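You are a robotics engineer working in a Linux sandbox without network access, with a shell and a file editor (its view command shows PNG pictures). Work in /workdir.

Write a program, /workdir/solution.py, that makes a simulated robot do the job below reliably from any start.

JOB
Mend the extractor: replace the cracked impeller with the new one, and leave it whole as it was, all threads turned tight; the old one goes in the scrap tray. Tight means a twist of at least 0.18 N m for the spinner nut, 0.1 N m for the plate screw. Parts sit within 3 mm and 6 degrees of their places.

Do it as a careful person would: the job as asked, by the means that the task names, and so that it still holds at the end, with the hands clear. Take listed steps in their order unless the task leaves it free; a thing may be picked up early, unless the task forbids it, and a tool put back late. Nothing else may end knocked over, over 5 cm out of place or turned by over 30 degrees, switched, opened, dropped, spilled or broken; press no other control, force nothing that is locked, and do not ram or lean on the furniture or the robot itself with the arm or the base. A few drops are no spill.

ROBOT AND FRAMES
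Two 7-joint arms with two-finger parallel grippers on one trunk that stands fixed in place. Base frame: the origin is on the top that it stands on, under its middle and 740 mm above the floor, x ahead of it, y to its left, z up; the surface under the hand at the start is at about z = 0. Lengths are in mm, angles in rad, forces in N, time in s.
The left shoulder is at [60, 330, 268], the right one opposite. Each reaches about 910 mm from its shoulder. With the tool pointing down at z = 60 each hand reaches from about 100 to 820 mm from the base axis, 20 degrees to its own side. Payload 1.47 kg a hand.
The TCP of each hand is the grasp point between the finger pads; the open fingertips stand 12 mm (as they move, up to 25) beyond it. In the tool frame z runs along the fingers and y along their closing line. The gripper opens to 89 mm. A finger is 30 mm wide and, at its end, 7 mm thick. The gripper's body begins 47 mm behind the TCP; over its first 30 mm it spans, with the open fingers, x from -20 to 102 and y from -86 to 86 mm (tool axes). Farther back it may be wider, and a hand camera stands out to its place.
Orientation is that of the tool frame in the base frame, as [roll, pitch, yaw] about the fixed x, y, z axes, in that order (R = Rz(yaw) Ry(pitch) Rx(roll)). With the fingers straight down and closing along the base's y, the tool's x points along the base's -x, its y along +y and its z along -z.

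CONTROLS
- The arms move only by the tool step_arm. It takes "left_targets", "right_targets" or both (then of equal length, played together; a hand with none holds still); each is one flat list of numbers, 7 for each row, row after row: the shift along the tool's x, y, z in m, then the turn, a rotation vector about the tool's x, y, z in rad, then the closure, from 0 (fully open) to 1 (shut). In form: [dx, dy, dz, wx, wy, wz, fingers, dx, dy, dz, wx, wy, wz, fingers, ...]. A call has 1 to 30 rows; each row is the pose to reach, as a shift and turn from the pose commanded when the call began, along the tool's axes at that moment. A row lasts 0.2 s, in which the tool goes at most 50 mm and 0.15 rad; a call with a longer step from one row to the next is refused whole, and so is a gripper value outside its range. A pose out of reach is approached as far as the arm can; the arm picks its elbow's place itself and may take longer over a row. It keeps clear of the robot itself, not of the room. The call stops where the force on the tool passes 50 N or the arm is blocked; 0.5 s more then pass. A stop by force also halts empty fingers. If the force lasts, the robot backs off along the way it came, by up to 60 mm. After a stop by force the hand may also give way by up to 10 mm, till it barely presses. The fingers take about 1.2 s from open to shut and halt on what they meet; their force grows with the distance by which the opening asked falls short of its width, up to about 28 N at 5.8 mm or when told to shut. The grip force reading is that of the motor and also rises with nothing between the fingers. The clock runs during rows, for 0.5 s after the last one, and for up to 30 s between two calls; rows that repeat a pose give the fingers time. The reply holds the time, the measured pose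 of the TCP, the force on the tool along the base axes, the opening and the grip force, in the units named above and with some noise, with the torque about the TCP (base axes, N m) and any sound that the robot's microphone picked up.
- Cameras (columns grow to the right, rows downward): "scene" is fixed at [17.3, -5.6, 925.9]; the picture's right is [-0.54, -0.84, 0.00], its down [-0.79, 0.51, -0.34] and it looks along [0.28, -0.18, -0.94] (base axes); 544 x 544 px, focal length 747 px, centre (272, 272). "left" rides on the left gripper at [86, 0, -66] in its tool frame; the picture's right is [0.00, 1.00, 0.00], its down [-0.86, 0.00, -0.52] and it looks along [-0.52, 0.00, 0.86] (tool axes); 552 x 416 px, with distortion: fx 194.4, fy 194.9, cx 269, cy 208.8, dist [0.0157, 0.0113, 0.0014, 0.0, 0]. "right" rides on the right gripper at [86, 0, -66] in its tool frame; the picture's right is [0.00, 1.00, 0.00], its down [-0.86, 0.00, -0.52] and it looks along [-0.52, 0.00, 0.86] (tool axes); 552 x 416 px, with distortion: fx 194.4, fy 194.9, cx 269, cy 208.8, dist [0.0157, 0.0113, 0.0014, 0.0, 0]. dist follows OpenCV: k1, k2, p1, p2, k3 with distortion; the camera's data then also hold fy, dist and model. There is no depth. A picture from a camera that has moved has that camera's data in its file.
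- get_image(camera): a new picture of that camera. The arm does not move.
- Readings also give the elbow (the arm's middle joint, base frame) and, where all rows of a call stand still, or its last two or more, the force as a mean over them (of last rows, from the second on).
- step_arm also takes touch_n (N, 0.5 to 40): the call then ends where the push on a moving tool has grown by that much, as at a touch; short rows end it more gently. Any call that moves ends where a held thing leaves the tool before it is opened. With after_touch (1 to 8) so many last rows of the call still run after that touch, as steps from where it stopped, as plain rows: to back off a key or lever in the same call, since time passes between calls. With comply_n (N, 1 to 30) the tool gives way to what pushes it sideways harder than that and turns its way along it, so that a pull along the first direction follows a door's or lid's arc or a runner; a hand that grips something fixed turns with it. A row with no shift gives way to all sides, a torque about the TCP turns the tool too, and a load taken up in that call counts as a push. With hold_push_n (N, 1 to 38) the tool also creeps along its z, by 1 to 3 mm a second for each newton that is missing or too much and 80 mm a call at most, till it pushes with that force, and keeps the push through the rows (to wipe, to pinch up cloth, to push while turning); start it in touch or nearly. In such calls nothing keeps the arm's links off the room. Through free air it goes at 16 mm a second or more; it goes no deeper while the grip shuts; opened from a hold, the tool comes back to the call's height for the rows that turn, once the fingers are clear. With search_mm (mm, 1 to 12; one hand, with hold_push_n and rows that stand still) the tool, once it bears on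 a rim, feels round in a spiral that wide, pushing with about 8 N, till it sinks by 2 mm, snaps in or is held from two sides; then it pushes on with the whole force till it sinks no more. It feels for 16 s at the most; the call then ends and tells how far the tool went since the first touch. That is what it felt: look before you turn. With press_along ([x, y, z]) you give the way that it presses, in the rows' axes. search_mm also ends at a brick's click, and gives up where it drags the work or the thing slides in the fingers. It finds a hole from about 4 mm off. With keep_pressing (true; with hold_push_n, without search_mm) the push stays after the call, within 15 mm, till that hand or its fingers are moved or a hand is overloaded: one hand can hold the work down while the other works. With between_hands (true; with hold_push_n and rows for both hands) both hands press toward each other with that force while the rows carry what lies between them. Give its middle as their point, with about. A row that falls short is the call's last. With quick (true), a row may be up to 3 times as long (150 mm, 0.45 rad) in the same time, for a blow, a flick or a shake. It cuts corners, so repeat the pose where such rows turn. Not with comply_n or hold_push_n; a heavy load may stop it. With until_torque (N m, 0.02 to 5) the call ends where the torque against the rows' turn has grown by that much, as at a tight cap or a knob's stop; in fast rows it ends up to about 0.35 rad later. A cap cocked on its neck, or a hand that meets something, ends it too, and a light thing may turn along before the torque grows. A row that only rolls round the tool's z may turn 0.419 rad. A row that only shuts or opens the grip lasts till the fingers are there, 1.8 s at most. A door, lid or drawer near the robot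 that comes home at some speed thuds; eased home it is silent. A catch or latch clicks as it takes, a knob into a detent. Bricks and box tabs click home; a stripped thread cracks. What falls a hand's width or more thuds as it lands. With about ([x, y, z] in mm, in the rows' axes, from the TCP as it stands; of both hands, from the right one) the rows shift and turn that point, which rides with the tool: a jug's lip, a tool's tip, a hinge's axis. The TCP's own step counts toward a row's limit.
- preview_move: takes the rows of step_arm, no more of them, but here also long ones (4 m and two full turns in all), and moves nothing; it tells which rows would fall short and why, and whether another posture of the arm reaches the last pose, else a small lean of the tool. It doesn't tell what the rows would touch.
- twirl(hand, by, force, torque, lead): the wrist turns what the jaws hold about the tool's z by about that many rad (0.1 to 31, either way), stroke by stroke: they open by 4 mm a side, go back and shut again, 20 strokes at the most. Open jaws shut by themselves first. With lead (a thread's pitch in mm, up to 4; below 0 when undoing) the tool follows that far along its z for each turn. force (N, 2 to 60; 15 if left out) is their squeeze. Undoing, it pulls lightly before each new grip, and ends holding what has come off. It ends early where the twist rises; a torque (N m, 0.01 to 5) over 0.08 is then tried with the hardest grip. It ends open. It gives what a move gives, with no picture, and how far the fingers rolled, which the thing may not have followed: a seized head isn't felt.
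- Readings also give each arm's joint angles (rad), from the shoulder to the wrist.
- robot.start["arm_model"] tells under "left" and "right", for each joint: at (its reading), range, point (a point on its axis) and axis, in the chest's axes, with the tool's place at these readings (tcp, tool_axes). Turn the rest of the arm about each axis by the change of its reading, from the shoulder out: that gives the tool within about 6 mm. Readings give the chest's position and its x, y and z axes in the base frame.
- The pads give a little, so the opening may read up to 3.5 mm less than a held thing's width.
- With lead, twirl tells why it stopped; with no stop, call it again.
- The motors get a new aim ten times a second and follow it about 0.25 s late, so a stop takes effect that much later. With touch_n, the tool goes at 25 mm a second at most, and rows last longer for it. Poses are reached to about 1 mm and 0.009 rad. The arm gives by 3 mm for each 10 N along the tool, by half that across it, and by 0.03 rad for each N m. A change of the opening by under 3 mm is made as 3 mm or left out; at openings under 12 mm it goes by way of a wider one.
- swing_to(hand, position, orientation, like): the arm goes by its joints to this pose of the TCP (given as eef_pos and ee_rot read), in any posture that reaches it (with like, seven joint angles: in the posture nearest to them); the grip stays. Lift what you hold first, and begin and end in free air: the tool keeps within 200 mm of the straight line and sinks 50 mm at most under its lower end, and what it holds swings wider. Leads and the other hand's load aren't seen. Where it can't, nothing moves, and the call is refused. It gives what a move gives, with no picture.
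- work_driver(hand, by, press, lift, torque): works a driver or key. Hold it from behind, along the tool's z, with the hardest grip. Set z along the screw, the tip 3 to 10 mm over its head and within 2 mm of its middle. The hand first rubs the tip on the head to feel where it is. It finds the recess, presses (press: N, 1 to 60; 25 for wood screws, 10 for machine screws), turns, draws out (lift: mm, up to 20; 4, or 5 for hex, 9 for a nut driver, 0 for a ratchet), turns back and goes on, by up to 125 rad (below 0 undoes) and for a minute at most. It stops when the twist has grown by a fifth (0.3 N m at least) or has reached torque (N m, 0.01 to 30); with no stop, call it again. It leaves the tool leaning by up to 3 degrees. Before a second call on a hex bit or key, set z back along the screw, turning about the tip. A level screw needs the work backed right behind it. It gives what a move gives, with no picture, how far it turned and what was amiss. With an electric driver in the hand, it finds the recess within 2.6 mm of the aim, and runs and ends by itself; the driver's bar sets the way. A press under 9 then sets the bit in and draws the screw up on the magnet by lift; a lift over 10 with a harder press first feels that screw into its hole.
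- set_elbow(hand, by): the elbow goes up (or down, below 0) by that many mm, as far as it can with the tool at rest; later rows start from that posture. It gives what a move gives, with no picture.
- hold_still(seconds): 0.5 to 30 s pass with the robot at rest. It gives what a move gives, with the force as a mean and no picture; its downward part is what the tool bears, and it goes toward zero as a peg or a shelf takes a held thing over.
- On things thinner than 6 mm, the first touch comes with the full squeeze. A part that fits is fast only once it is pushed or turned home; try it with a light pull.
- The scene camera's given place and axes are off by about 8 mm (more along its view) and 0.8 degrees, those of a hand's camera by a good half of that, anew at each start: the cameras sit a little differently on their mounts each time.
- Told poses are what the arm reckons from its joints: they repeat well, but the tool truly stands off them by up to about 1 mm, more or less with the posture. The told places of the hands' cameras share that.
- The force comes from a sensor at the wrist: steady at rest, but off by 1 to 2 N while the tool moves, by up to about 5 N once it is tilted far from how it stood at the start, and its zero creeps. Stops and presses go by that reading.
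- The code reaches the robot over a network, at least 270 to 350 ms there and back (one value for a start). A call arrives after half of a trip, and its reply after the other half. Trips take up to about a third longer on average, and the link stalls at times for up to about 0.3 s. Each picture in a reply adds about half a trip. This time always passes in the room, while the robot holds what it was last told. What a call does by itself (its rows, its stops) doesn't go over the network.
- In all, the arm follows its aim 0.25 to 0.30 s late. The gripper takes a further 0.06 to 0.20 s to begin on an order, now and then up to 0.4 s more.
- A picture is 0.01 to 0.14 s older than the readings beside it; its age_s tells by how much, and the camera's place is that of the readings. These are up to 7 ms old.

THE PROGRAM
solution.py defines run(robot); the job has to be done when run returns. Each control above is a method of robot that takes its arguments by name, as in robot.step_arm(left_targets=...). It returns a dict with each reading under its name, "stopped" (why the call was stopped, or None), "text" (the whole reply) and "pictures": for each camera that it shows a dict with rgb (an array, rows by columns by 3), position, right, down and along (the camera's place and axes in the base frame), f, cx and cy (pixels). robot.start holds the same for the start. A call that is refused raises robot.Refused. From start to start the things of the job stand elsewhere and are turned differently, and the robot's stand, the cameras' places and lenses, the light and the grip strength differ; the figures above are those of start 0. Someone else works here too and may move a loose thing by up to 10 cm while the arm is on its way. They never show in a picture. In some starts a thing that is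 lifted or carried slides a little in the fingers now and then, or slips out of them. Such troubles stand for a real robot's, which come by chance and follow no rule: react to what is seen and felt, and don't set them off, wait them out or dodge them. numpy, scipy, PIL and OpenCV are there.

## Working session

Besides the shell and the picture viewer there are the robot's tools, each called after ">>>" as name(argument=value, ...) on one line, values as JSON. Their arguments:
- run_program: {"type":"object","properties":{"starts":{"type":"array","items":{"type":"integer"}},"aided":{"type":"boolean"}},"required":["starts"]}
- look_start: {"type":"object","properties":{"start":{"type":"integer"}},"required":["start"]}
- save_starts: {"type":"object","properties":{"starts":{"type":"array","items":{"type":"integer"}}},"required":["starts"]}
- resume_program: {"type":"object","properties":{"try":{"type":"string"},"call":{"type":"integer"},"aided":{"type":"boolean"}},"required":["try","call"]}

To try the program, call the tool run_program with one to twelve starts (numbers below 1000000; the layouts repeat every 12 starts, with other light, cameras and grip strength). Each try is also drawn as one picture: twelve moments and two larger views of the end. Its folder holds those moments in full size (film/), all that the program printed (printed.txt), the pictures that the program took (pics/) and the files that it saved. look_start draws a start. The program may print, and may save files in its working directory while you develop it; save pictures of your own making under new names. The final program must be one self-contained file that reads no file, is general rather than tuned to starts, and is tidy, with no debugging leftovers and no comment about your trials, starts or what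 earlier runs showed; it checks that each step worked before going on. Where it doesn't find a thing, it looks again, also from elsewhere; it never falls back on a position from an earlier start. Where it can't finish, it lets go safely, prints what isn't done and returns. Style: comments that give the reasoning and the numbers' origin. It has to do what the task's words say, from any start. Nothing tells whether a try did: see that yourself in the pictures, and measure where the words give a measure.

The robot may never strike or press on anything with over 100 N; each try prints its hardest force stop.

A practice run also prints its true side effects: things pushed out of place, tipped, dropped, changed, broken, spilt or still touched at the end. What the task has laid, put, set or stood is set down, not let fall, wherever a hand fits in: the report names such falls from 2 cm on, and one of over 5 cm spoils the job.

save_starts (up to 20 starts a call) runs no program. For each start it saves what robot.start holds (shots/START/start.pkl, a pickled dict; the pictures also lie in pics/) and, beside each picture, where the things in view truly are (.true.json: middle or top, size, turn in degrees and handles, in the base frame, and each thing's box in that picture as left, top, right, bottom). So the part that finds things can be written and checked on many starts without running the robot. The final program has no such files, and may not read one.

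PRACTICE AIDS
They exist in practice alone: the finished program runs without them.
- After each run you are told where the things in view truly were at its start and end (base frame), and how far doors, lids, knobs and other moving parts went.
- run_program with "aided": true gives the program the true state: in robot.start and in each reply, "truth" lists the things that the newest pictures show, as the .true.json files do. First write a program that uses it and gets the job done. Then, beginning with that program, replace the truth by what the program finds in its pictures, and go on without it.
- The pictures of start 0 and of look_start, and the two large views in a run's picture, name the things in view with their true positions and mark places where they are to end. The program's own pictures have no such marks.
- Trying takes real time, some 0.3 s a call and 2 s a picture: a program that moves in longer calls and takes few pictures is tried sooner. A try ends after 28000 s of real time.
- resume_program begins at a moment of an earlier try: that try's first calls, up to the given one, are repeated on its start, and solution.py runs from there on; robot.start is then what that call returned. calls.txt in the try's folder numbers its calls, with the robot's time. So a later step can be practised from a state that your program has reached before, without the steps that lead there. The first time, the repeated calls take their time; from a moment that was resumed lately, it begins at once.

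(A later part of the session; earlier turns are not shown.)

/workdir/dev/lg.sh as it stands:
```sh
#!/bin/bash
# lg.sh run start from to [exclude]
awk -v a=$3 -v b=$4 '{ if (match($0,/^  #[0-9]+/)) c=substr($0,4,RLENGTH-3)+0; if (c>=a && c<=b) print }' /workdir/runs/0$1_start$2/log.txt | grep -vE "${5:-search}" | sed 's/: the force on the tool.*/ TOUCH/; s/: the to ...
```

```bash
cd /workdir; ls -l --time-style=+%H:%M dev/pecks.pkl dev/x_*.py; grep -l pecks dev/*.py; for f in dev/x_seat4.py dev/x_seat5.py; do echo "## $f"; cat $f; done | cut -c1-220; for s in 192 193 194 195 196 197 198 199 200 201; do echo "= $s"; awk '/== STEP 8/{f=1} /== STEP 9/{f=0} f' runs/054_start$s/log.txt | grep -E " (lower|seat_plate|wiggle) |screws" | grep -A3 -m1 " lower " | sed 's/: the force on the tool.*/ TOUCH/; s/ J-\?[0-9]*\/-\?[0-9]*\/-\?[0-9]*//' | cut -c1-150; done
```

```text
-rw-r--r-- 1 agent agent 58786938 04:15 dev/pecks.pkl
-rw-r--r-- 1 agent agent     2354 18:21 dev/x_full.py
-rw-r--r-- 1 agent agent     3619 00:46 dev/x_jam.py
-rw-r--r-- 1 agent agent     1488 02:38 dev/x_rest.py
-rw-r--r-- 1 agent agent     3220 17:39 dev/x_right.py
-rw-r--r-- 1 agent agent     3965 02:43 dev/x_seat.py
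-rw-r--r-- 1 agent agent     4257 03:36 dev/x_seat2.py
-rw-r--r-- 1 agent agent     1125 04:18 dev/x_seat3.py
-rw-r--r-- 1 agent agent     3102 08:06 dev/x_seat4.py
-rw-r--r-- 1 agent agent     1607 13:42 dev/x_seat5.py
dev/e73.py
dev/e74.py
## dev/x_seat4.py

def XT(arm, tag):
    r = arm.robot.get_image(camera=arm.name); tr = list(r["truth"])
    if sum(t["name"] == "plate screw" for t in tr) < 2: tr += arm.robot.get_image(camera=arm.other.name)["truth"] + arm.robot.get_image(camera="scene")["truth"]
    H = STATE["job"].housing.pose
    sc = sorted({tuple(int(v) for v in ((np.r_[t["centre"]] - H[:3]) @ frame(H)).round()) + (t["tilt"],) for t in tr if t["name"] == "plate screw" and "centre" in t}, reverse=True)
    pl = [(t["centre"][2] - 7, t["tilt"]) for t in tr if t["name"] == "inlet plate" and "centre" in t][:1]
    print("X   %-8s" % tag, sc, pl); return max([s[3] for s in sc] + [0])
def FM(arm):
    H = STATE["job"].housing.pose; M = arm.read("moment") @ frame(H); F = arm.read("ft_force")
    return "%.1f/%.1f/%.2f" % (F[2], np.hypot(*F[:2]), M[1])
def clings(self, arm, level, side, idle):
    if STATE.get("peek"): XT(arm, "dipped")
    out, res = ["idle %.1f now %s:" % (idle, FM(arm))], False
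    for height in np.arange(SCREWS_LAND - 0.6, SCREWS_LAND + 3, 0.6):
        arm.play(arm.carrying(self.rocked(level, side, height))); out.append(FM(arm))
        if idle - arm.push > 1.8: res = True; break
    else: arm.move(arm.carrying(self.rocked(level, side, RIM + 2)), 0.5)
    print("X   side %+d %s" % (side, res), *out); STATE["peek"] = not res
    return res
Job.screw_clings = clings
_square = Job.bring_square
def square_(self, part):
    STATE["peek"] = True
    arm = next((a for a in self.arms if a.load is part), None)
    if not arm: return _square(self, part)
    self.check_load(arm); part.pose = None
    at = at_height(self.housing.pose, 52); at[3] = arm.load_yaw + wrap(at[3] - arm.load_yaw)
    return arm, at + np.r_[RNG.normal(0, 0.45, 2), 0, RNG.normal(0, 0.003), 0, 0]
Job.bring_square = square_
RNG = np.random.default_rng(5)
def xplate(job):
    STATE["job"] = job
    for k in range(9):
        print("X trial", k)
        if job.plate.pose is None: job.plate.pose = pose((900, 0), 300, 0)
        if not job.works("x on", job.put_on_plate): return
        arm = next(a for a in job.arms if np.linalg.norm(a.aim[:2] - job.housing.pose[:2]) < 40)
        if XT(arm, "END") > 12 or k == 8: return
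        arm = job.fetch(job.plate, lambda: (way for way in job.choices(job.plate, lambda _: job.plate.at) if way[0] is arm))
        if k == 3:
            arm.rise(4, 1); level = pose(arm.load_pose(), PLATE_DIPPED, arm.load_pose()[3]); out = []
            for height in np.arange(57, 64, 0.6): arm.play(arm.carrying(job.rocked(level, 1, height))); out.append(FM(arm))
            print("X   yank", *out); XT(arm, "yanked"); arm.move(arm.carrying(at_height(level, 60)), 1)
        arm.rise(66 - arm.load_pose()[2], 1); job.lift(arm, CARRY + 8 if k < 2 else CARRY - 8)
        if k < 2: job.park(arm)
        else: arm.move(arm.carrying(pose(arm.load_pose(), CARRY, arm.load_yaw)))
_steps = Job.steps
Job.steps = lambda self: _steps(self)[:4] + [("xseat", lambda: xplate(self))]
_attempt = Job.attempt
Job.attempt = lambda self, name, step: self.works(name, step) if name == "xseat" else _attempt(self, name, step)
## dev/x_seat5.py

def XT(arm, tag):
    arm.look(); tr = list(STATE["last"]["truth"])
    if sum(t["name"] == "plate screw" for t in tr) < 2: tr += arm.robot.get_image(camera=arm.other.name)["truth"] + arm.robot.get_image(camera="scene")["truth"]
    H = STATE["job"].housing.pose
    sc = sorted({tuple(int(v) for v in ((np.r_[t["centre"]] - H[:3]) @ frame(H)).round()) + (t["tilt"],) for t in tr if t["name"] == "plate screw" and "centre" in t}, reverse=True)
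    pl = [(t["centre"][2] - 7, t["tilt"]) for t in tr if t["name"] == "inlet plate" and "centre" in t][:1]
    print("X   %-8s" % tag, sc, pl); return max([s[3] for s in sc] + [99 * (s[2] < 55) for s in sc] + [0])
_settle = Job.settle
def settle_(self, arm, at, slack=2.5):
    if arm.load is self.plate: arm.look(); print("X   hover", (arm.load_pose() - at)[:2])
    return _settle(self, arm, at, slack)
Job.settle = settle_
_centre = Job.centre_screws
def centre_(self, arm):
    arm.look(); _centre(self, arm); arm.look()
Job.centre_screws = centre_
def xplate(job):
    STATE["job"] = job
    for k in range(7):
        print("X trial", k)
        if not job.attempt("x on", job.put_on_plate): return
        arm = next(a for a in job.arms if np.linalg.norm(a.aim[:2] - job.housing.pose[:2]) < 40)
        if XT(arm, "END") > 28 or k == 6: return
        if not job.attempt("x off", lambda: job.put_aside(job.plate)): return
_steps = Job.steps
Job.steps = lambda self: _steps(self)[:4] + [("xseat", lambda: xplate(self))]
_attempt = Job.attempt
Job.attempt = lambda self, name, step: self.works(name, step) if name == "xseat" else _attempt(self, name, step)
= 192
  #464 t990 l lower n5 t3 (218.6 -173.7 80.1 y-55.4 l-0.1,0.1) F[ 0.3  1.8 -4. ] Mz-0.02 w81.8 row 3 (left hand) TOUCH
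  #465 t992 l seat_plate n5 h3 (219.1 -174.2 81.3 y-55.4 l-0.1,0.0) F[-0.2  2.   2.5] Mz0.02 w81.8  
  #466 t994 l seat_plate n5 h3 (219.6 -173.9 76.5 y-55.5 l-0.1,-0.1) F[-2.2  1.5 -1.2] Mz-0.03 w81.8  
  #467 t995 l lower n2 t3 (220.2 -173.8 72.3 y-55.4 l-0.1,0.0) F[ 0.8  0.9 -0.1] Mz-0.02 w81.8 row 2 (left hand) TOUCH
= 193
  #457 t989 r lower n5 t3 (164.3 -155.5 73.7 y17.3 l6.6,2.0) F[-0.7 -2.1  0.3] Mz0.01 w82.1 row 5 (right hand) TOUCH
      screws [([111.0, -128.0, 57.0], [48.0, 66.0], 0), ([219.0, -184.0, 57.0], [48.0, 66.0], 0)]
= 194
  #478 t1018 r lower n5 t3 (177.4 -93.9 72.8 y60.7 l0.2,0.2) F[-0.7 -1.  -0.3] Mz0.04 w81.9 row 5 (right hand) TOUCH
      screws [([161.0, -35.0, 57.0], [48.0, 66.0], 0), ([194.0, -152.0, 57.0], [48.0, 66.0], 0)]
= 195
  #490 t1154 l lower n5 t3 (163.4 -142.6 78.7 y-51.0 l0.1,0.1) F[ 0.4  0.2 -7.6] Mz-0.01 w82.1 row 4 (left hand) TOUCH
  #491 t1156 l seat_plate n5 h3 (163.8 -144.0 72.7 y-50.9 l-0.2,0.1) F[0.9 2.3 4.3] Mz-0.01 w82.1  
  #492 t1157 l lower n1 t3 (163.7 -144.1 72.7 y-50.9 l-0.2,0.1) F[0.7 0.7 0.3] Mz0.01 w82.1 row 1 (left hand) TOUCH
      screws [([171.0, -84.0, 57.0], [48.0, 66.0], 0), ([158.0, -205.0, 57.0], [48.0, 66.0], 0)]
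= 196
  #443 t932 l lower n5 t3 (256.4 -63.6 72.5 y-80.3 l0.0,0.2) F[-0.1 -0.4 -0.4] Mz0.02 w81.9 row 5 (left hand) TOUCH
      screws [([218.0, -114.0, 58.0], [47.0, 69.0], 37), ([292.0, -14.0, 57.0], [48.0, 66.0], 0)]
      screws [([218.0, -114.0, 58.0], [47.0, 69.0], 37), ([292.0, -14.0, 57.0], [48.0, 66.0], 0)]
      screws [([220.0, -115.0, 59.0], [48.0, 69.0], 29), ([292.0, -14.0, 57.0], [48.0, 66.0], 0)]
= 197
  #518 t1032 r lower n5 t3 (251.5 -46.4 72.8 y27.7 l0.1,-0.2) F[-0.1 -1.1  1.1] Mz0.02 w82.1 row 5 (right hand) TOUCH
      screws [([273.0, 10.0, 58.0], [47.0, 70.0], 40), ([235.0, -104.0, 57.0], [48.0, 66.0], 0)]
      screws [([273.0, 10.0, 58.0], [47.0, 70.0], 40), ([235.0, -104.0, 57.0], [48.0, 66.0], 0)]
      screws [([270.0, 11.0, 59.0], [47.0, 71.0], 35), ([235.0, -104.0, 57.0], [48.0, 66.0], 0)]
= 198
  #512 t1043 r lower n5 t3 (176.1 -45.9 72.9 y12.5 l-0.2,-0.1) F[-0.4  0.1 -1.3] Mz0.02 w82.0 row 5 (right hand) TOUCH
      screws [([127.0, -12.0, 58.0], [48.0, 69.0], 37), ([228.0, -78.0, 57.0], [48.0, 66.0], 0)]
      screws [([127.0, -12.0, 58.0], [48.0, 69.0], 37), ([228.0, -78.0, 57.0], [48.0, 66.0], 0)]
      screws [([126.0, -15.0, 59.0], [47.0, 70.0], 29), ([228.0, -78.0, 57.0], [48.0, 66.0], 0)]
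= 199
  #483 t1018 l lower n5 t3 (162.0 118.6 72.9 y-50.0 l-0.2,0.2) F[ 0.2 -0.2  0.7] Mz0.00 w82.1 row 5 (left hand) TOUCH
      screws [([169.0, 178.0, 57.0], [48.0, 66.0], 0), ([158.0, 56.0, 57.0], [48.0, 66.0], 0)]
= 200
  #454 t963 r lower n5 t3 (190.6 -131.8 73.5 y96.1 l-0.3,0.1) F[ 0.6 -0.1 -0.8] Mz0.01 w81.9 row 5 (right hand) TOUCH
      screws [([144.0, -92.0, 57.0], [48.0, 66.0], 0), ([239.0, -169.0, 57.0], [48.0, 66.0], 0)]
= 201
  #433 t887 l lower n4 t3 (169.9 110.8 72.8 y-49.9 l-0.3,0.0) F[-0.4  0.3  0.3] Mz-0.01 w82.1 row 4 (left hand) TOUCH
      screws [([176.0, 171.0, 57.0], [48.0, 66.0], 0), ([165.0, 50.0, 57.0], [48.0, 66.0], 0)]
```

```bash
cd /workdir; cat dev/e103.py; python3 dev/e103.py 2>&1 | tail -40 | cut -c1-220; bash dev/lg.sh 54 196 430 470 "search|screws" | grep -A22 -m1 centre_screws | cut -c1-150
```

```text
import h; from h import *
h.src('a','b','c','d'); from h import *
import re
parts={p.name:p for p in make_parts()}
out=[]
for f in sorted(glob.glob('/workdir/runs/0[45]*_start*/shots.pkl')):
    run,st=map(int,re.findall(r'(\d+)_start(\d+)',f)[0])
    if run<42: continue
    try: S=pickle.load(open(f,'rb'))
    except Exception: continue
    for k,P in enumerate(S):
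        if not P.get('truth') or P.get('load')!='plate' or 'bring_square' not in P['who']: continue
        Q=[q for q in S[max(0,k-4):k] if q['load'] is None and 'bring_square' in q['who'] and abs(q['pose'][2]-140)<3 and q['cam']==P['cam']]
        if not Q: continue
        Q=Q[0]
        def tr(P,n): return next((t for t in P['truth'] if t['name']==n and 'centre' in t),None)
        th,tp,tn=tr(Q,'fan housing'),tr(P,'inlet plate'),tr(Q,'spinner nut')
        if not(th and tp) or tp['tilt']>1: continue
        y=np.radians(th['yaw']); c=np.array(th['centre'][:2])-17*heading(y+QUARTER)
        if tn: c=(c+tn['centre'][:2])/2
        H,s1=fit([view(Q,Q['mount'])],parts['housing'],pose(c,0,y))
        g=compose(P['pose'],P['held']); part=parts['plate']; grip=pose((0,0),part.grip_height,-P['held'][3])
        L,s2=fit([view(P,P['mount'])],part,g,part.play*[1,1,1,1,0,0],10,about=grip)
        cs=[t['centre'][:2] for t in P['truth'] if t['name']=='plate screw' and 'centre' in t]
        R=frame(pose((0,0),0,P['pose'][3]))[:2,:2]
        eh=(H[:2]-c)@R; ep=(L[:2]-tp['centre'][:2])@R
        so=(np.mean(cs,0)-tp['centre'][:2])@R if len(cs)==2 else [np.nan]*2
        out.append(np.r_[eh,ep,ep-eh,np.degrees(wrap(L[3]-H[3]-np.radians(tp['yaw']-th['yaw']),QUARTER)),L[2]-tp['foot_top_z'][0],so, (L-g)[:2]@R]); print(run,st,P['cam'][0],out[-1],'%.2f %.2f'%(s1,s2))
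out=np.array(out); print(np.nanmean(out,0)); print(np.nanstd(out,0))
49 176 r [-0.59 -0.56 -1.17 -0.41 -0.58  0.15 -0.39  0.02 -0.5  -0.    0.13 -0.27] 1.00 0.93
49 177 l [-1.32  0.92 -2.18  0.33 -0.85 -0.59  0.57 -1.04  0.37  0.6  -0.39 -0.09] 1.00 0.92
49 177 l [-1.32  0.92 -1.99  0.37 -0.66 -0.54  0.58 -1.1  -0.37 -0.6  -0.32  0.03] 1.00 0.92
49 177 l [ 0.11 -1.61  0.15 -1.8   0.03 -0.19 -0.15 -0.81  1.19 -0.92  1.46 -0.84] 1.00 0.93
49 177 l [-0.92  0.94 -1.68  1.02 -0.77  0.08  0.87 -1.21 -0.24  0.97  0.13 -0.03] 0.99 0.90
49 177 l [-0.92  0.94 -1.82  0.7  -0.9  -0.24  0.9  -1.06  0.12 -0.49  0.08 -0.05] 0.99 0.92
49 177 l [-0.17 -1.3  -0.03 -0.56  0.15  0.74  0.61 -1.26  0.7   0.09  1.57 -0.78] 0.99 0.93
49 178 l [-0.21 -0.66 -1.44  0.32 -1.23  0.98  0.21 -1.09  0.99 -0.52  0.2  -0.17] 0.97 0.90
49 178 l [-0.21 -0.66 -1.24  0.31 -1.03  0.97  0.21 -1.06  0.99 -0.52  0.22  0.06] 0.97 0.92
49 178 l [-0.68  0.13 -1.39  0.05 -0.71 -0.08 -0.22 -1.2   0.04  0.71  0.46  0.77] 0.97 0.92
49 179 l [ 0.69  0.83  0.32 -1.01 -0.37 -1.85  0.64 -0.35  0.18 -0.68 -0.69 -0.6 ] 0.94 0.92
49 179 l [ 0.69  0.84  0.3  -0.38 -0.39 -1.21  0.64 -0.35 -0.25 -0.43 -0.68 -0.96] 0.94 0.92
49 179 l [-0.58  0.91 -0.27  0.33  0.32 -0.58  0.49  0.58 -0.37 -0.34 -1.26  0.9 ] 0.94 0.92
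49 179 l [ 0.7   0.06  0.28 -0.56 -0.41 -0.62 -0.28 -0.44 -0.18  0.68 -0.2  -0.73] 0.95 0.92
49 179 l [ 0.7   0.06  0.2  -0.89 -0.5  -0.95 -0.29  0.05 -0.25 -0.43 -0.29 -0.78] 0.95 0.92
49 179 l [ 0.15  0.68  0.08  0.22 -0.07 -0.46  0.05 -0.06  1.04 -0.4  -0.79  0.77] 0.95 0.92
51 160 l [-0.06  1.65 -0.64  1.   -0.57 -0.64  0.15  0.22  0.38 -1.05  1.35  1.29] 1.00 0.92
51 186 r [-0.86 -0.27 -0.55 -0.4   0.31 -0.13 -0.13 -0.22  0.99 -0.15 -0.5  -0.64] 0.99 0.93
51 188 r [-1.29  1.02 -2.1   0.6  -0.81 -0.42 -0.15 -0.51  0.5   1.   -0.55  0.41] 1.00 0.93
51 189 l [ 0.78 -0.67  0.6   0.01 -0.18  0.68 -0.11  0.11 -1.49  0.53  0.74  0.14] 0.99 0.94
52 185 r [-0.92  0.07 -1.26 -0.25 -0.34 -0.32 -0.18  0.45  0.66  0.24 -0.71 -0.65] 1.00 0.87
52 186 r [-0.47 -0.12 -1.09 -0.05 -0.61  0.07  0.05 -0.46  0.91 -0.64 -0.84 -0.17] 0.97 0.93
52 188 r [-1.04  0.27 -1.5   0.96 -0.46  0.69 -0.25 -1.14  0.5   2.   -0.34  0.38] 1.00 0.94
52 189 l [ 0.65 -0.57  0.41 -0.62 -0.25 -0.05  0.61 -0.12 -0.21 -1.1   0.69 -0.08] 1.00 0.93
53 185 r [-0.75  0.29 -0.98 -0.21 -0.23 -0.5   0.15 -0.08  0.21  0.45 -0.15 -0.64] 1.00 0.92
53 186 r [-0.86 -0.25 -0.87 -0.02 -0.01  0.23 -0.01  0.41  0.    0.   -0.15 -0.38] 0.99 0.92
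53 188 r [-1.29  0.98 -2.09  0.42 -0.79 -0.56 -0.39 -0.35 -0.   -0.5  -0.17  0.2 ] 1.00 0.94
53 189 l [ 0.47 -0.41  1.34 -0.47  0.86 -0.06 -0.36 -0.75  0.4  -0.31  1.58 -0.34] 0.99 0.93
54 192 l [-1.06 -0.16 -0.84 -0.74  0.22 -0.58  0.14 -0.12  0.    0.    0.51 -0.52] 0.97 0.94
54 193 r [-0.44  0.35 -1.1   0.1  -0.65 -0.25  0.39  0.15 -0.33  0.63  0.07  0.23] 0.84 0.93
54 194 r [-0.48  0.28 -1.35 -0.27 -0.87 -0.55 -0.11  0.87 -0.19 -0.68 -0.1  -0.11] 1.00 0.85
54 195 l [-0.25 -0.8  -0.94 -1.03 -0.69 -0.24  0.65 -0.57  0.39 -0.31  0.   -1.04] 0.96 0.92
54 196 l [-1.3  -0.21 -2.29  0.17 -0.99  0.38  0.34 -0.19  0.    0.   -1.89  0.48] 0.99 0.95
54 197 r [-1.3   0.56 -1.61  0.05 -0.31 -0.51  0.81  0.26 -0.44  0.23  0.67  0.03] 0.99 0.90
54 198 r [-0.67 -0.79 -0.06 -1.04  0.62 -0.25 -0.16  0.18  1.36 -0.81 -0.59 -0.4 ] 0.97 0.92
54 199 l [-1.52 -2.09 -1.15 -1.31  0.36  0.78 -0.08 -0.35  0.32  0.38  1.   -1.24] 0.96 0.93
54 200 r [-1.45  0.98 -1.33  0.38  0.13 -0.6  -0.15  0.51  0.39 -1.05 -0.65  0.18] 1.00 0.92
54 201 l [-0.68 -1.74 -0.31 -1.51  0.37  0.23  0.03  0.19  0.38 -0.32  0.   -1.23] 1.00 0.95
[-0.42  0.02 -0.73 -0.13 -0.31 -0.15  0.07 -0.05  0.12 -0.03 -0.1  -0.12]
[0.69 0.75 0.74 0.63 0.66 0.56 0.4  0.58 0.7  0.74 0.68 0.55]
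```

```bash
cd /workdir; cat dev/x_seat2.py | cut -c1-240; head -20 dev/e73.py | cut -c1-200; for r in 043 044 045; do d=$(ls -d runs/${r}_start* | head -1); echo "$d $(grep -c -i peck $d/solution.py)"; done
```

```text
def xseat(job):
    robot = job.arms[0].robot
    rng = np.random.default_rng(int(abs(job.housing.pose[:2]).sum()))
    def get(): return job.fetch(job.plate, lambda: job.choices(job.plate, lambda _: at_height(job.housing.pose, 52)))
    arm = get()
    def T(tag, look=True):
        if look: arm.look()
        sc = sorted(((np.r_[t["centre"]] - job.housing.pose[:3]) @ frame(job.housing.pose)).round().tolist() + [t["tilt"]] for t in TRUTH.get("plate screw", []))
        pl = [(t["centre"][2] - 7, t["tilt"]) for t in TRUTH.get("inlet plate", [])]
        print("X   %-12s z %.1f F %.1f screws %s plate %s" % (tag, arm.load_pose()[2] if arm.load else 0, arm.push, [[int(v) for v in s] for s in sc], pl))
        return max([s[3] for s in sc] + [0])
    def S(tag): print("X   %-12s z %.1f F %s %s" % (tag, arm.load_pose()[2], np.round(arm.read("ft_force"), 1), " ".join(x for x in arm.reply["text"].split("\n") if x.startswith("heard"))))
    def press(at, first=True):
        if first: arm.align(arm.carrying(at_height(at, RIM + 2.5)))
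        for radius in (0.5, 1.0, 1.5, 2.2, 3.0):
            job.wiggle(arm, radius, 0.010); S("wiggle")
            if arm.load_pose()[2] < 54.5: return True
        return False
    def fine(at):
        arm.align(arm.carrying(at_height(at, RIM + 2.5)))
        for z in (59.5, 56.5):
            arm.rise(z - compose(arm.aim, arm.held)[2], 0.7); T("down")
            if arm.push > 2: break
        return press(at, False)
    def old(at):
        try: job.seat(arm, at, RIM + 4)
        except Trouble: return False
        return True
    def pinch():
        H = job.housing.pose
        for sx in (1, -1):
            for turn in (0.6, -0.6, 0.6):
                S0 = place(H, (61.2 * sx, 0, 0)); out = H[3] + (0 if sx > 0 else np.pi) + turn
                spot = S0[:2] + 6 * heading(out)
                yaws = [arm.unwound(spot, out + k * np.pi) for k in (0, 1)]
                yaw = max(yaws, key=lambda y: min(job.room.clearance(arm, pose(spot, 88, y), 32, H)[0], 25) - 3 * abs(y - arm.aim[3]))
                tool = pose(spot, 62.8 + finger_reach(16), yaw)
                if not job.travel(arm, at_height(tool, tool[2] + 14), 32, [tool]): print("X   no way to pinch"); continue
                arm.align(at_height(tool, tool[2] + 9))
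                hit = arm.rise(-9, 3, touch_n=3)
                if not hit: arm.grip(12); arm.grip(32)
                arm.rise(14, 5)
                T("pinch%+d %s" % (sx, "HIT" if hit else ""))
    at = at_height(job.housing.pose, 52); at[3] = compose(arm.aim, arm.held)[3]
    T("first"); recovered = 0
    for trial in range(13):
        if trial == 1:
            arm.rise(5, 1.0)
            for n in range(11):
                arm.rise(1.0); S("yank")
        arm.rise(RIM + 12 - compose(arm.aim, arm.held)[2], 1.0)
        try: job.check_load(arm)
        except Trouble as e: print("X   load", e)
        tilt = T("lifted", False)
        off = np.r_[rng.normal(0, 0.5, 2), 0, rng.normal(0, 0.004), 0, 0]
        way = old if trial >= 10 else (fine, press)[trial % 2]
        print("X trial", trial, way.__name__, np.round(off[:4] * [1, 1, 1, 57.3], 1), "before", tilt)
        ok = way(at + off); arm.move(arm.pose); arm.grip(89)
        tilt = T("after " + str(ok))
        if tilt > 12:
            arm.load = None; arm.rise(HOVER, 15); job.locate(arm, job.housing); pinch(); arm.rise(HOVER, 15)
            recovered += 1
            if T("cured?") > 12 or recovered > 2: break
        if tilt > 12 or not ok or trial % 4 == 3:
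            if arm.load: arm.load = None; arm.rise(HOVER, 15)
            arm = get(); at = at_height(job.housing.pose, 52); at[3] = compose(arm.aim, arm.held)[3]
        else:
            arm.move(pose(arm.pose, 72.5, arm.pose[3])); arm.grip(0)
            arm.held = inverse(pose((0, 0), 20.5, -arm.held[3])); job.check_load(arm); at = pose(arm.load_pose(), 52, arm.load_pose()[3]); arm.move(arm.pose)
    arm.grip(89); arm.load = None; arm.rise(HOVER, 15)
_steps = Job.steps
def steps(self):
    s = _steps(self); return s[:3] + [("xseat", lambda: xseat(self))]
Job.steps = steps
_attempt = Job.attempt
Job.attempt = lambda self, name, step: self.works(name, step) if name == "xseat" else _attempt(self, name, step)
exec(open('dev/h.py').read()); src('a','b','c')
parts=make_parts(); plate=parts[2]
D=[]
for s in range(120,132):
    S=shots(45,s); ref=None
    for k,P in enumerate(S):
        if P['load']!='plate' or P['step']!=3: continue
        v=view(P,P['mount']); g=compose(P['pose'],P['held'])
        if 'check_load' in P['who']:
            if g[2]>66: ref=(k,P,v)
            continue
        if ref is None or not(53<g[2]<63 and P['w']<85): continue
        tr=[t for t in P['truth'] if t['name']=='plate screw']; tp=[t for t in P['truth'] if t['name']=='inlet plate'][0]
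        tt=[]
        for sc in SCREWS:
            t=min(tr,key=lambda t:np.linalg.norm(place(g,(*sc,0))[:2]-t['centre'][:2])); tt.append((int(t['centre'][2]),t['tilt']))
        D.append(dict(s=s,k=k,P=P,R=ref[1],tt=tt,pz=tp['centre'][2]-7,pt=tp['tilt']))
pickle.dump(D,open('dev/pecks.pkl','wb')); print(len(D))
ims=[]
for d in [d for d in D if d['pz']<=60][:18]:
runs/043_start101 0
runs/044_start103 0
runs/045_start120 0
```

```bash
cd /workdir; grep -h -A1 "^X   yank " runs/047_start*/log.txt | grep "^X" | cut -c1-200 | head; echo; for s in 144 146 148; do grep -h "^X" runs/047_start$s/log.txt | cut -c1-190 | head -24; echo; done; grep -h "yank" runs/044_start1*/log.txt runs/045_start12[0-3]/log.txt | cut -c1-100 | head -24
```

```text
X   yank -1.8/0.2/-0.03 -1.9/0.4/0.02 -2.4/1.1/-0.03 -1.7/2.6/-0.03 -2.2/2.7/-0.07 -1.6/1.1/-0.00 -2.0/2.6/-0.06 -1.6/2.5/-0.04 -1.6/2.5/-0.05 -1.5/3.1/-0.05 -1.6/2.8/-0.04 -1.8/3.4/-0.02
X   yanked   [(62, -1, 63, 3), (-61, 0, 57, 0)] [(60.0, 3)]
X   yank -0.8/0.7/-0.04 -0.8/1.5/-0.06 -1.2/2.2/-0.08 -3.2/0.9/0.13 -3.1/1.1/0.08 -1.2/1.2/-0.21 -1.0/1.1/-0.14 -0.8/0.7/-0.04 -0.4/1.1/-0.08 -0.7/1.0/-0.08 -1.0/1.3/-0.09 -0.9/0.8/-0.07
X   yanked   [(60, 0, 63, 3), (-62, 1, 57, 0)] [(61.0, 3)]
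X   yank -1.0/0.6/-0.14 -0.7/0.6/-0.13 -1.2/0.6/-0.14 -1.3/0.2/-0.07 -1.1/0.5/-0.05 -3.6/0.9/0.14 -0.5/0.3/-0.06 -0.5/0.6/-0.09 -0.7/0.6/-0.11 -0.4/1.2/-0.18 -0.2/1.1/-0.09 -0.2/1.2/-0.08
X   yanked   [(59, 0, 62, 3), (-59, 10, 57, 3)] [(60.0, 3)]
X   yank -1.1/0.7/0.09 -1.4/0.7/0.09 -1.2/0.2/0.07 -1.4/0.2/0.07 -1.4/0.1/0.04 -1.4/0.1/0.07 -1.1/2.1/0.04 -1.1/1.6/0.07 -1.2/0.6/0.05 -1.3/0.6/0.05 -1.1/0.6/0.10 -1.2/0.5/0.03
X   yanked   [(-62, 1, 57, 0)] [(60.0, 4)]
X   yank -1.2/0.3/0.07 -0.9/0.4/0.07 -0.8/0.6/0.08 -0.7/0.4/0.06 -0.6/0.5/0.05 -1.0/0.3/0.07 -0.9/0.4/0.08 -1.0/0.6/0.09 -0.5/2.9/0.08 -1.2/3.0/0.04 -1.3/3.0/0.06 -0.3/3.0/0.04
X   yanked   [(60, 1, 62, 4), (-62, 0, 57, 0)] [(60.0, 4)]

X trial 0
X   dipped   [(60, -1, 57, 0), (-62, 0, 57, 0)] [(56.0, 1)]
X   side +1 False idle -1.6 now -1.5/0.4/0.06: -1.6/0.5/0.00 -1.5/0.5/0.02 -3.1/0.4/0.14 -1.7/0.9/0.00 -1.6/0.4/0.01 -1.9/0.7/-0.02 -2.1/0.7/-0.03
X   dipped   [(60, -1, 57, 0), (-62, 0, 57, 0)] [(56.0, 0)]
X   side +1 True idle -1.6 now -1.3/1.6/-0.00: -1.7/1.0/0.04 -1.7/0.6/-0.00 -1.7/0.4/-0.01 -1.7/1.1/0.00 -4.7/1.7/0.20
X   side -1 False idle -1.6 now -1.3/2.4/0.06: -1.2/2.3/0.04 -1.6/3.0/0.05 -2.0/1.1/0.04 -2.3/2.2/0.00 -3.4/2.3/0.05 -1.9/1.7/0.14 -1.5/0.3/0.08
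X   dipped   [(60, -1, 57, 0), (-62, 0, 57, 0)] [(56.0, 1)]
X   side -1 True idle -1.6 now -1.6/0.6/0.03: -1.6/0.8/-0.00 -1.5/0.8/0.02 -1.9/1.0/0.03 -2.5/0.9/0.01 -3.0/1.1/-0.01 -4.3/0.9/-0.15
X   END      [(61, -1, 57, 0), (-61, 1, 57, 0)] [(52.0, 0)]
X trial 1
X   dipped   [(62, 0, 57, 0), (-61, 0, 57, 0)] [(58.0, 1)]
X   side +1 True idle -1.8 now -1.7/0.4/0.04: -2.2/0.9/0.11 -3.1/0.7/0.17 -4.0/0.8/0.21
X   side -1 True idle -1.8 now -1.8/0.7/0.04: -2.2/0.6/0.05 -2.0/1.9/-0.00 -4.1/0.7/-0.09
X   END      [(62, 0, 57, 0), (-60, 0, 57, 0)] [(52.0, 0)]
X trial 2
X   dipped   [(62, 0, 57, 0), (-60, 0, 57, 0)] [(56.0, 0)]
X   side +1 False idle -1.9 now -1.7/0.4/0.03: -1.8/0.8/0.07 -1.8/0.7/0.06 -2.5/0.5/0.08 -2.9/0.1/0.13 -2.0/0.6/0.01 -2.1/0.7/-0.01 -1.9/0.7/0.02
X   dipped   [(61, 0, 57, 0), (-61, 0, 57, 0)] [(57.0, 1)]
X   side +1 True idle -1.9 now -1.9/0.4/0.03: -1.9/0.4/0.02 -1.8/0.4/0.04 -2.1/0.4/0.04 -3.7/0.6/0.13
X   side -1 True idle -1.9 now -1.5/0.4/0.03: -1.6/0.3/0.06 -1.8/0.1/0.03 -4.0/0.9/-0.10
X   END      [(62, 0, 57, 0), (-60, 0, 57, 0)] [(52.0, 0)]
X trial 3
X   dipped   [(62, 0, 57, 0), (-60, 0, 57, 0)] [(57.0, 0)]
X   side +1 True idle -1.7 now -1.3/1.2/0.03: -1.9/0.2/0.04 -2.5/0.2/0.08 -2.5/0.1/0.09 -4.1/0.4/0.19

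X trial 0
X   dipped   [(61, 1, 60, 20), (-61, 0, 57, 0)] [(57.0, 0)]
X   side +1 False idle -1.8 now -1.7/0.9/-0.08: -1.4/1.0/-0.07 -1.6/0.9/-0.04 -1.1/1.4/-0.09 -1.4/2.2/-0.11 -1.5/0.8/-0.12 -1.4/1.1/-0.05 -0.9/2.1/-0.11
X   dipped   [(60, 1, 57, 0), (-62, 1, 57, 0)] [(57.0, 1)]
X   side +1 False idle -1.8 now -2.0/1.1/-0.10: -1.4/0.9/-0.07 -1.6/1.2/-0.09 -2.4/0.9/-0.07 -2.5/0.9/-0.06 -1.0/1.2/-0.14 -1.0/1.2/-0.17 -1.6/1.0/-0.11
X   dipped   [(60, 1, 57, 0), (-62, 1, 57, 0)] [(57.0, 2)]
X   side +1 False idle -1.8 now -1.3/1.0/-0.08: -1.3/1.0/-0.08 -2.1/0.3/-0.07 -2.1/0.7/-0.06 -1.9/0.9/-0.09 -2.0/1.1/-0.10 -1.9/1.1/-0.04 -1.8/0.5/-0.10
X   dipped   [(60, 1, 57, 0), (-62, 1, 57, 0)] [(57.0, 3)]
X   side +1 False idle -1.8 now -2.4/1.6/-0.19: -2.8/1.3/-0.14 -2.4/1.2/-0.09 -2.3/1.2/-0.12 -2.3/1.1/-0.10 -3.5/1.3/-0.02 -2.4/1.0/-0.10 -2.1/1.3/-0.11
X   dipped   [(60, 2, 57, 0), (-62, 2, 57, 0)] [(57.0, 2)]
X   side +1 False idle -1.8 now -1.3/1.0/-0.17: -1.7/1.1/-0.03 -1.4/1.2/-0.05 -1.2/1.0/-0.07 -1.5/1.1/-0.08 -1.6/1.0/-0.06 -1.6/1.1/-0.09 -1.2/2.1/-0.11
X   dipped   [(60, 2, 57, 0), (-62, 2, 57, 0)] [(57.0, 3)]
X   side -1 True idle -1.8 now -1.2/1.2/-0.13: -3.2/1.1/-0.24 -3.9/0.3/-0.24
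X   END      [(60, 2, 57, 0), (-62, 2, 57, 0)] [(52.0, 0)]
X trial 1
X   dipped   [(61, 2, 57, 0), (-61, 1, 57, 0)] [(57.0, 0)]
X   side +1 True idle -1.5 now -1.1/1.0/-0.05: -0.8/1.2/-0.06 -0.9/1.0/-0.04 -3.5/1.1/0.00
X   side -1 False idle -1.5 now -1.5/1.0/-0.09: -0.9/1.0/-0.08 -1.0/0.9/-0.07 -2.0/1.1/-0.14 -0.8/0.9/-0.06 -1.0/0.9/-0.06 -0.9/1.3/-0.11 -1.5/0.2/-0.03
X   dipped   [(61, 2, 57, 0), (-61, 1, 57, 0)] [(57.0, 1)]
X   side -1 True idle -1.5 now -1.2/1.0/-0.10: -1.0/0.9/-0.06 -1.3/1.0/-0.05 -1.1/1.2/-0.07 -1.1/1.1/-0.08 -4.1/1.7/-0.24
X   END      [(61, 1, 57, 0), (-61, 1, 57, 0)] [(52.0, 0)]
X trial 2
X   dipped   [(61, 1, 57, 0), (-62, 1, 57, 0)] [(57.0, 0)]
X   side +1 False idle -0.8 now -0.9/0.9/-0.07: -0.8/0.9/-0.07 -1.4/1.2/-0.08 -1.6/1.6/-0.09 -1.4/0.5/-0.13 -1.1/0.7/-0.06 -1.1/2.1/-0.07 -1.2/1.4/-0.05

X trial 0
X   dipped   [(62, 0, 57, 0), (-61, 0, 57, 0)] [(57.0, 1)]
X   side +1 True idle -1.1 now -0.7/0.9/-0.02: -1.0/0.5/-0.02 -1.0/0.4/-0.02 -1.3/0.4/0.02 -3.0/0.2/0.08
X   side -1 True idle -1.1 now -1.1/0.5/-0.04: -0.9/0.4/-0.03 -2.6/1.2/-0.16 -3.6/1.0/-0.24
X   END      [(61, -1, 57, 0), (-60, -1, 57, 0)] [(52.0, 0)]
X trial 1
X   dipped   [(62, 0, 57, 0), (-60, 0, 57, 0)] [(56.0, 1)]
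X   side +1 True idle -1.4 now -1.0/0.6/0.00: -1.0/0.6/0.01 -1.6/0.7/0.05 -3.4/0.3/0.13
X   side -1 True idle -1.4 now -1.2/0.4/-0.01: -1.2/0.2/0.00 -2.4/0.2/-0.08 -4.0/0.7/-0.17
X   END      [(62, 0, 57, 0), (-60, 0, 57, 0)] [(52.0, 0)]
X trial 2
X   dipped   [(60, -8, 56, 3), (-60, 0, 57, 0)] [(57.0, 3)]
X   side +1 True idle -1.2 now 1.6/1.4/-0.53: 0.8/1.9/0.61 -1.8/2.0/0.57 -5.0/1.0/0.52
X   side -1 True idle -1.2 now -0.3/0.7/0.36: -3.8/1.1/-0.45

X   yank         z 55.8 F [-0.1  0.1 -1.1] 
X   yank         z 56.5 F [ 0.5 -0.5 -2.6] 
X   yank         z 56.5 F [ 0.6 -1.4 -5.9] 
X   yank         z 58.9 F [ 0.2 -0.6 -3.4] 
X   yank         z 61.2 F [ 0.1  0.  -1.1] 
X   yank         z 61.1 F [-0.1 -0.2 -1. ] 
X   yank         z 61.9 F [ 0.1 -0.2 -1.1] 
X   yank         z 62.9 F [ 0.4 -0.2 -0.9] 
X   yank         z 63.6 F [ 0.  -0.1 -1. ] 
X   yank         z 64.9 F [ 0.   0.2 -0.8] 
X   yank         z 65.8 F [ 0.  -0.3 -0.3] 
X   yank         z 54.8 F [ 0.1  0.4 -1.5] 
X   yank         z 55.2 F [ 0.1  0.9 -3.2] 
X   yank         z 55.2 F [ 0.4  1.  -6.3] 
X   yank         z 57.6 F [-1.  -1.7 -2.1] 
X   yank         z 59.1 F [ 0.3  0.  -1.3] 
X   yank         z 59.9 F [-0.1  0.4 -1. ] 
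X   yank         z 60.7 F [ 0.2  0.2 -0.8] 
X   yank         z 61.9 F [ 0.2  0.1 -0.8] 
X   yank         z 62.7 F [ 0.5  0.2 -1.2] 
X   yank         z 64.0 F [ 0.1  0.1 -1. ] 
X   yank         z 64.6 F [ 0.   0.2 -1.3] 
X   yank         z 56.1 F [ 0.8 -0.4 -0.8] 
X   yank         z 56.9 F [ 1.1 -0.4 -2. ] 
```

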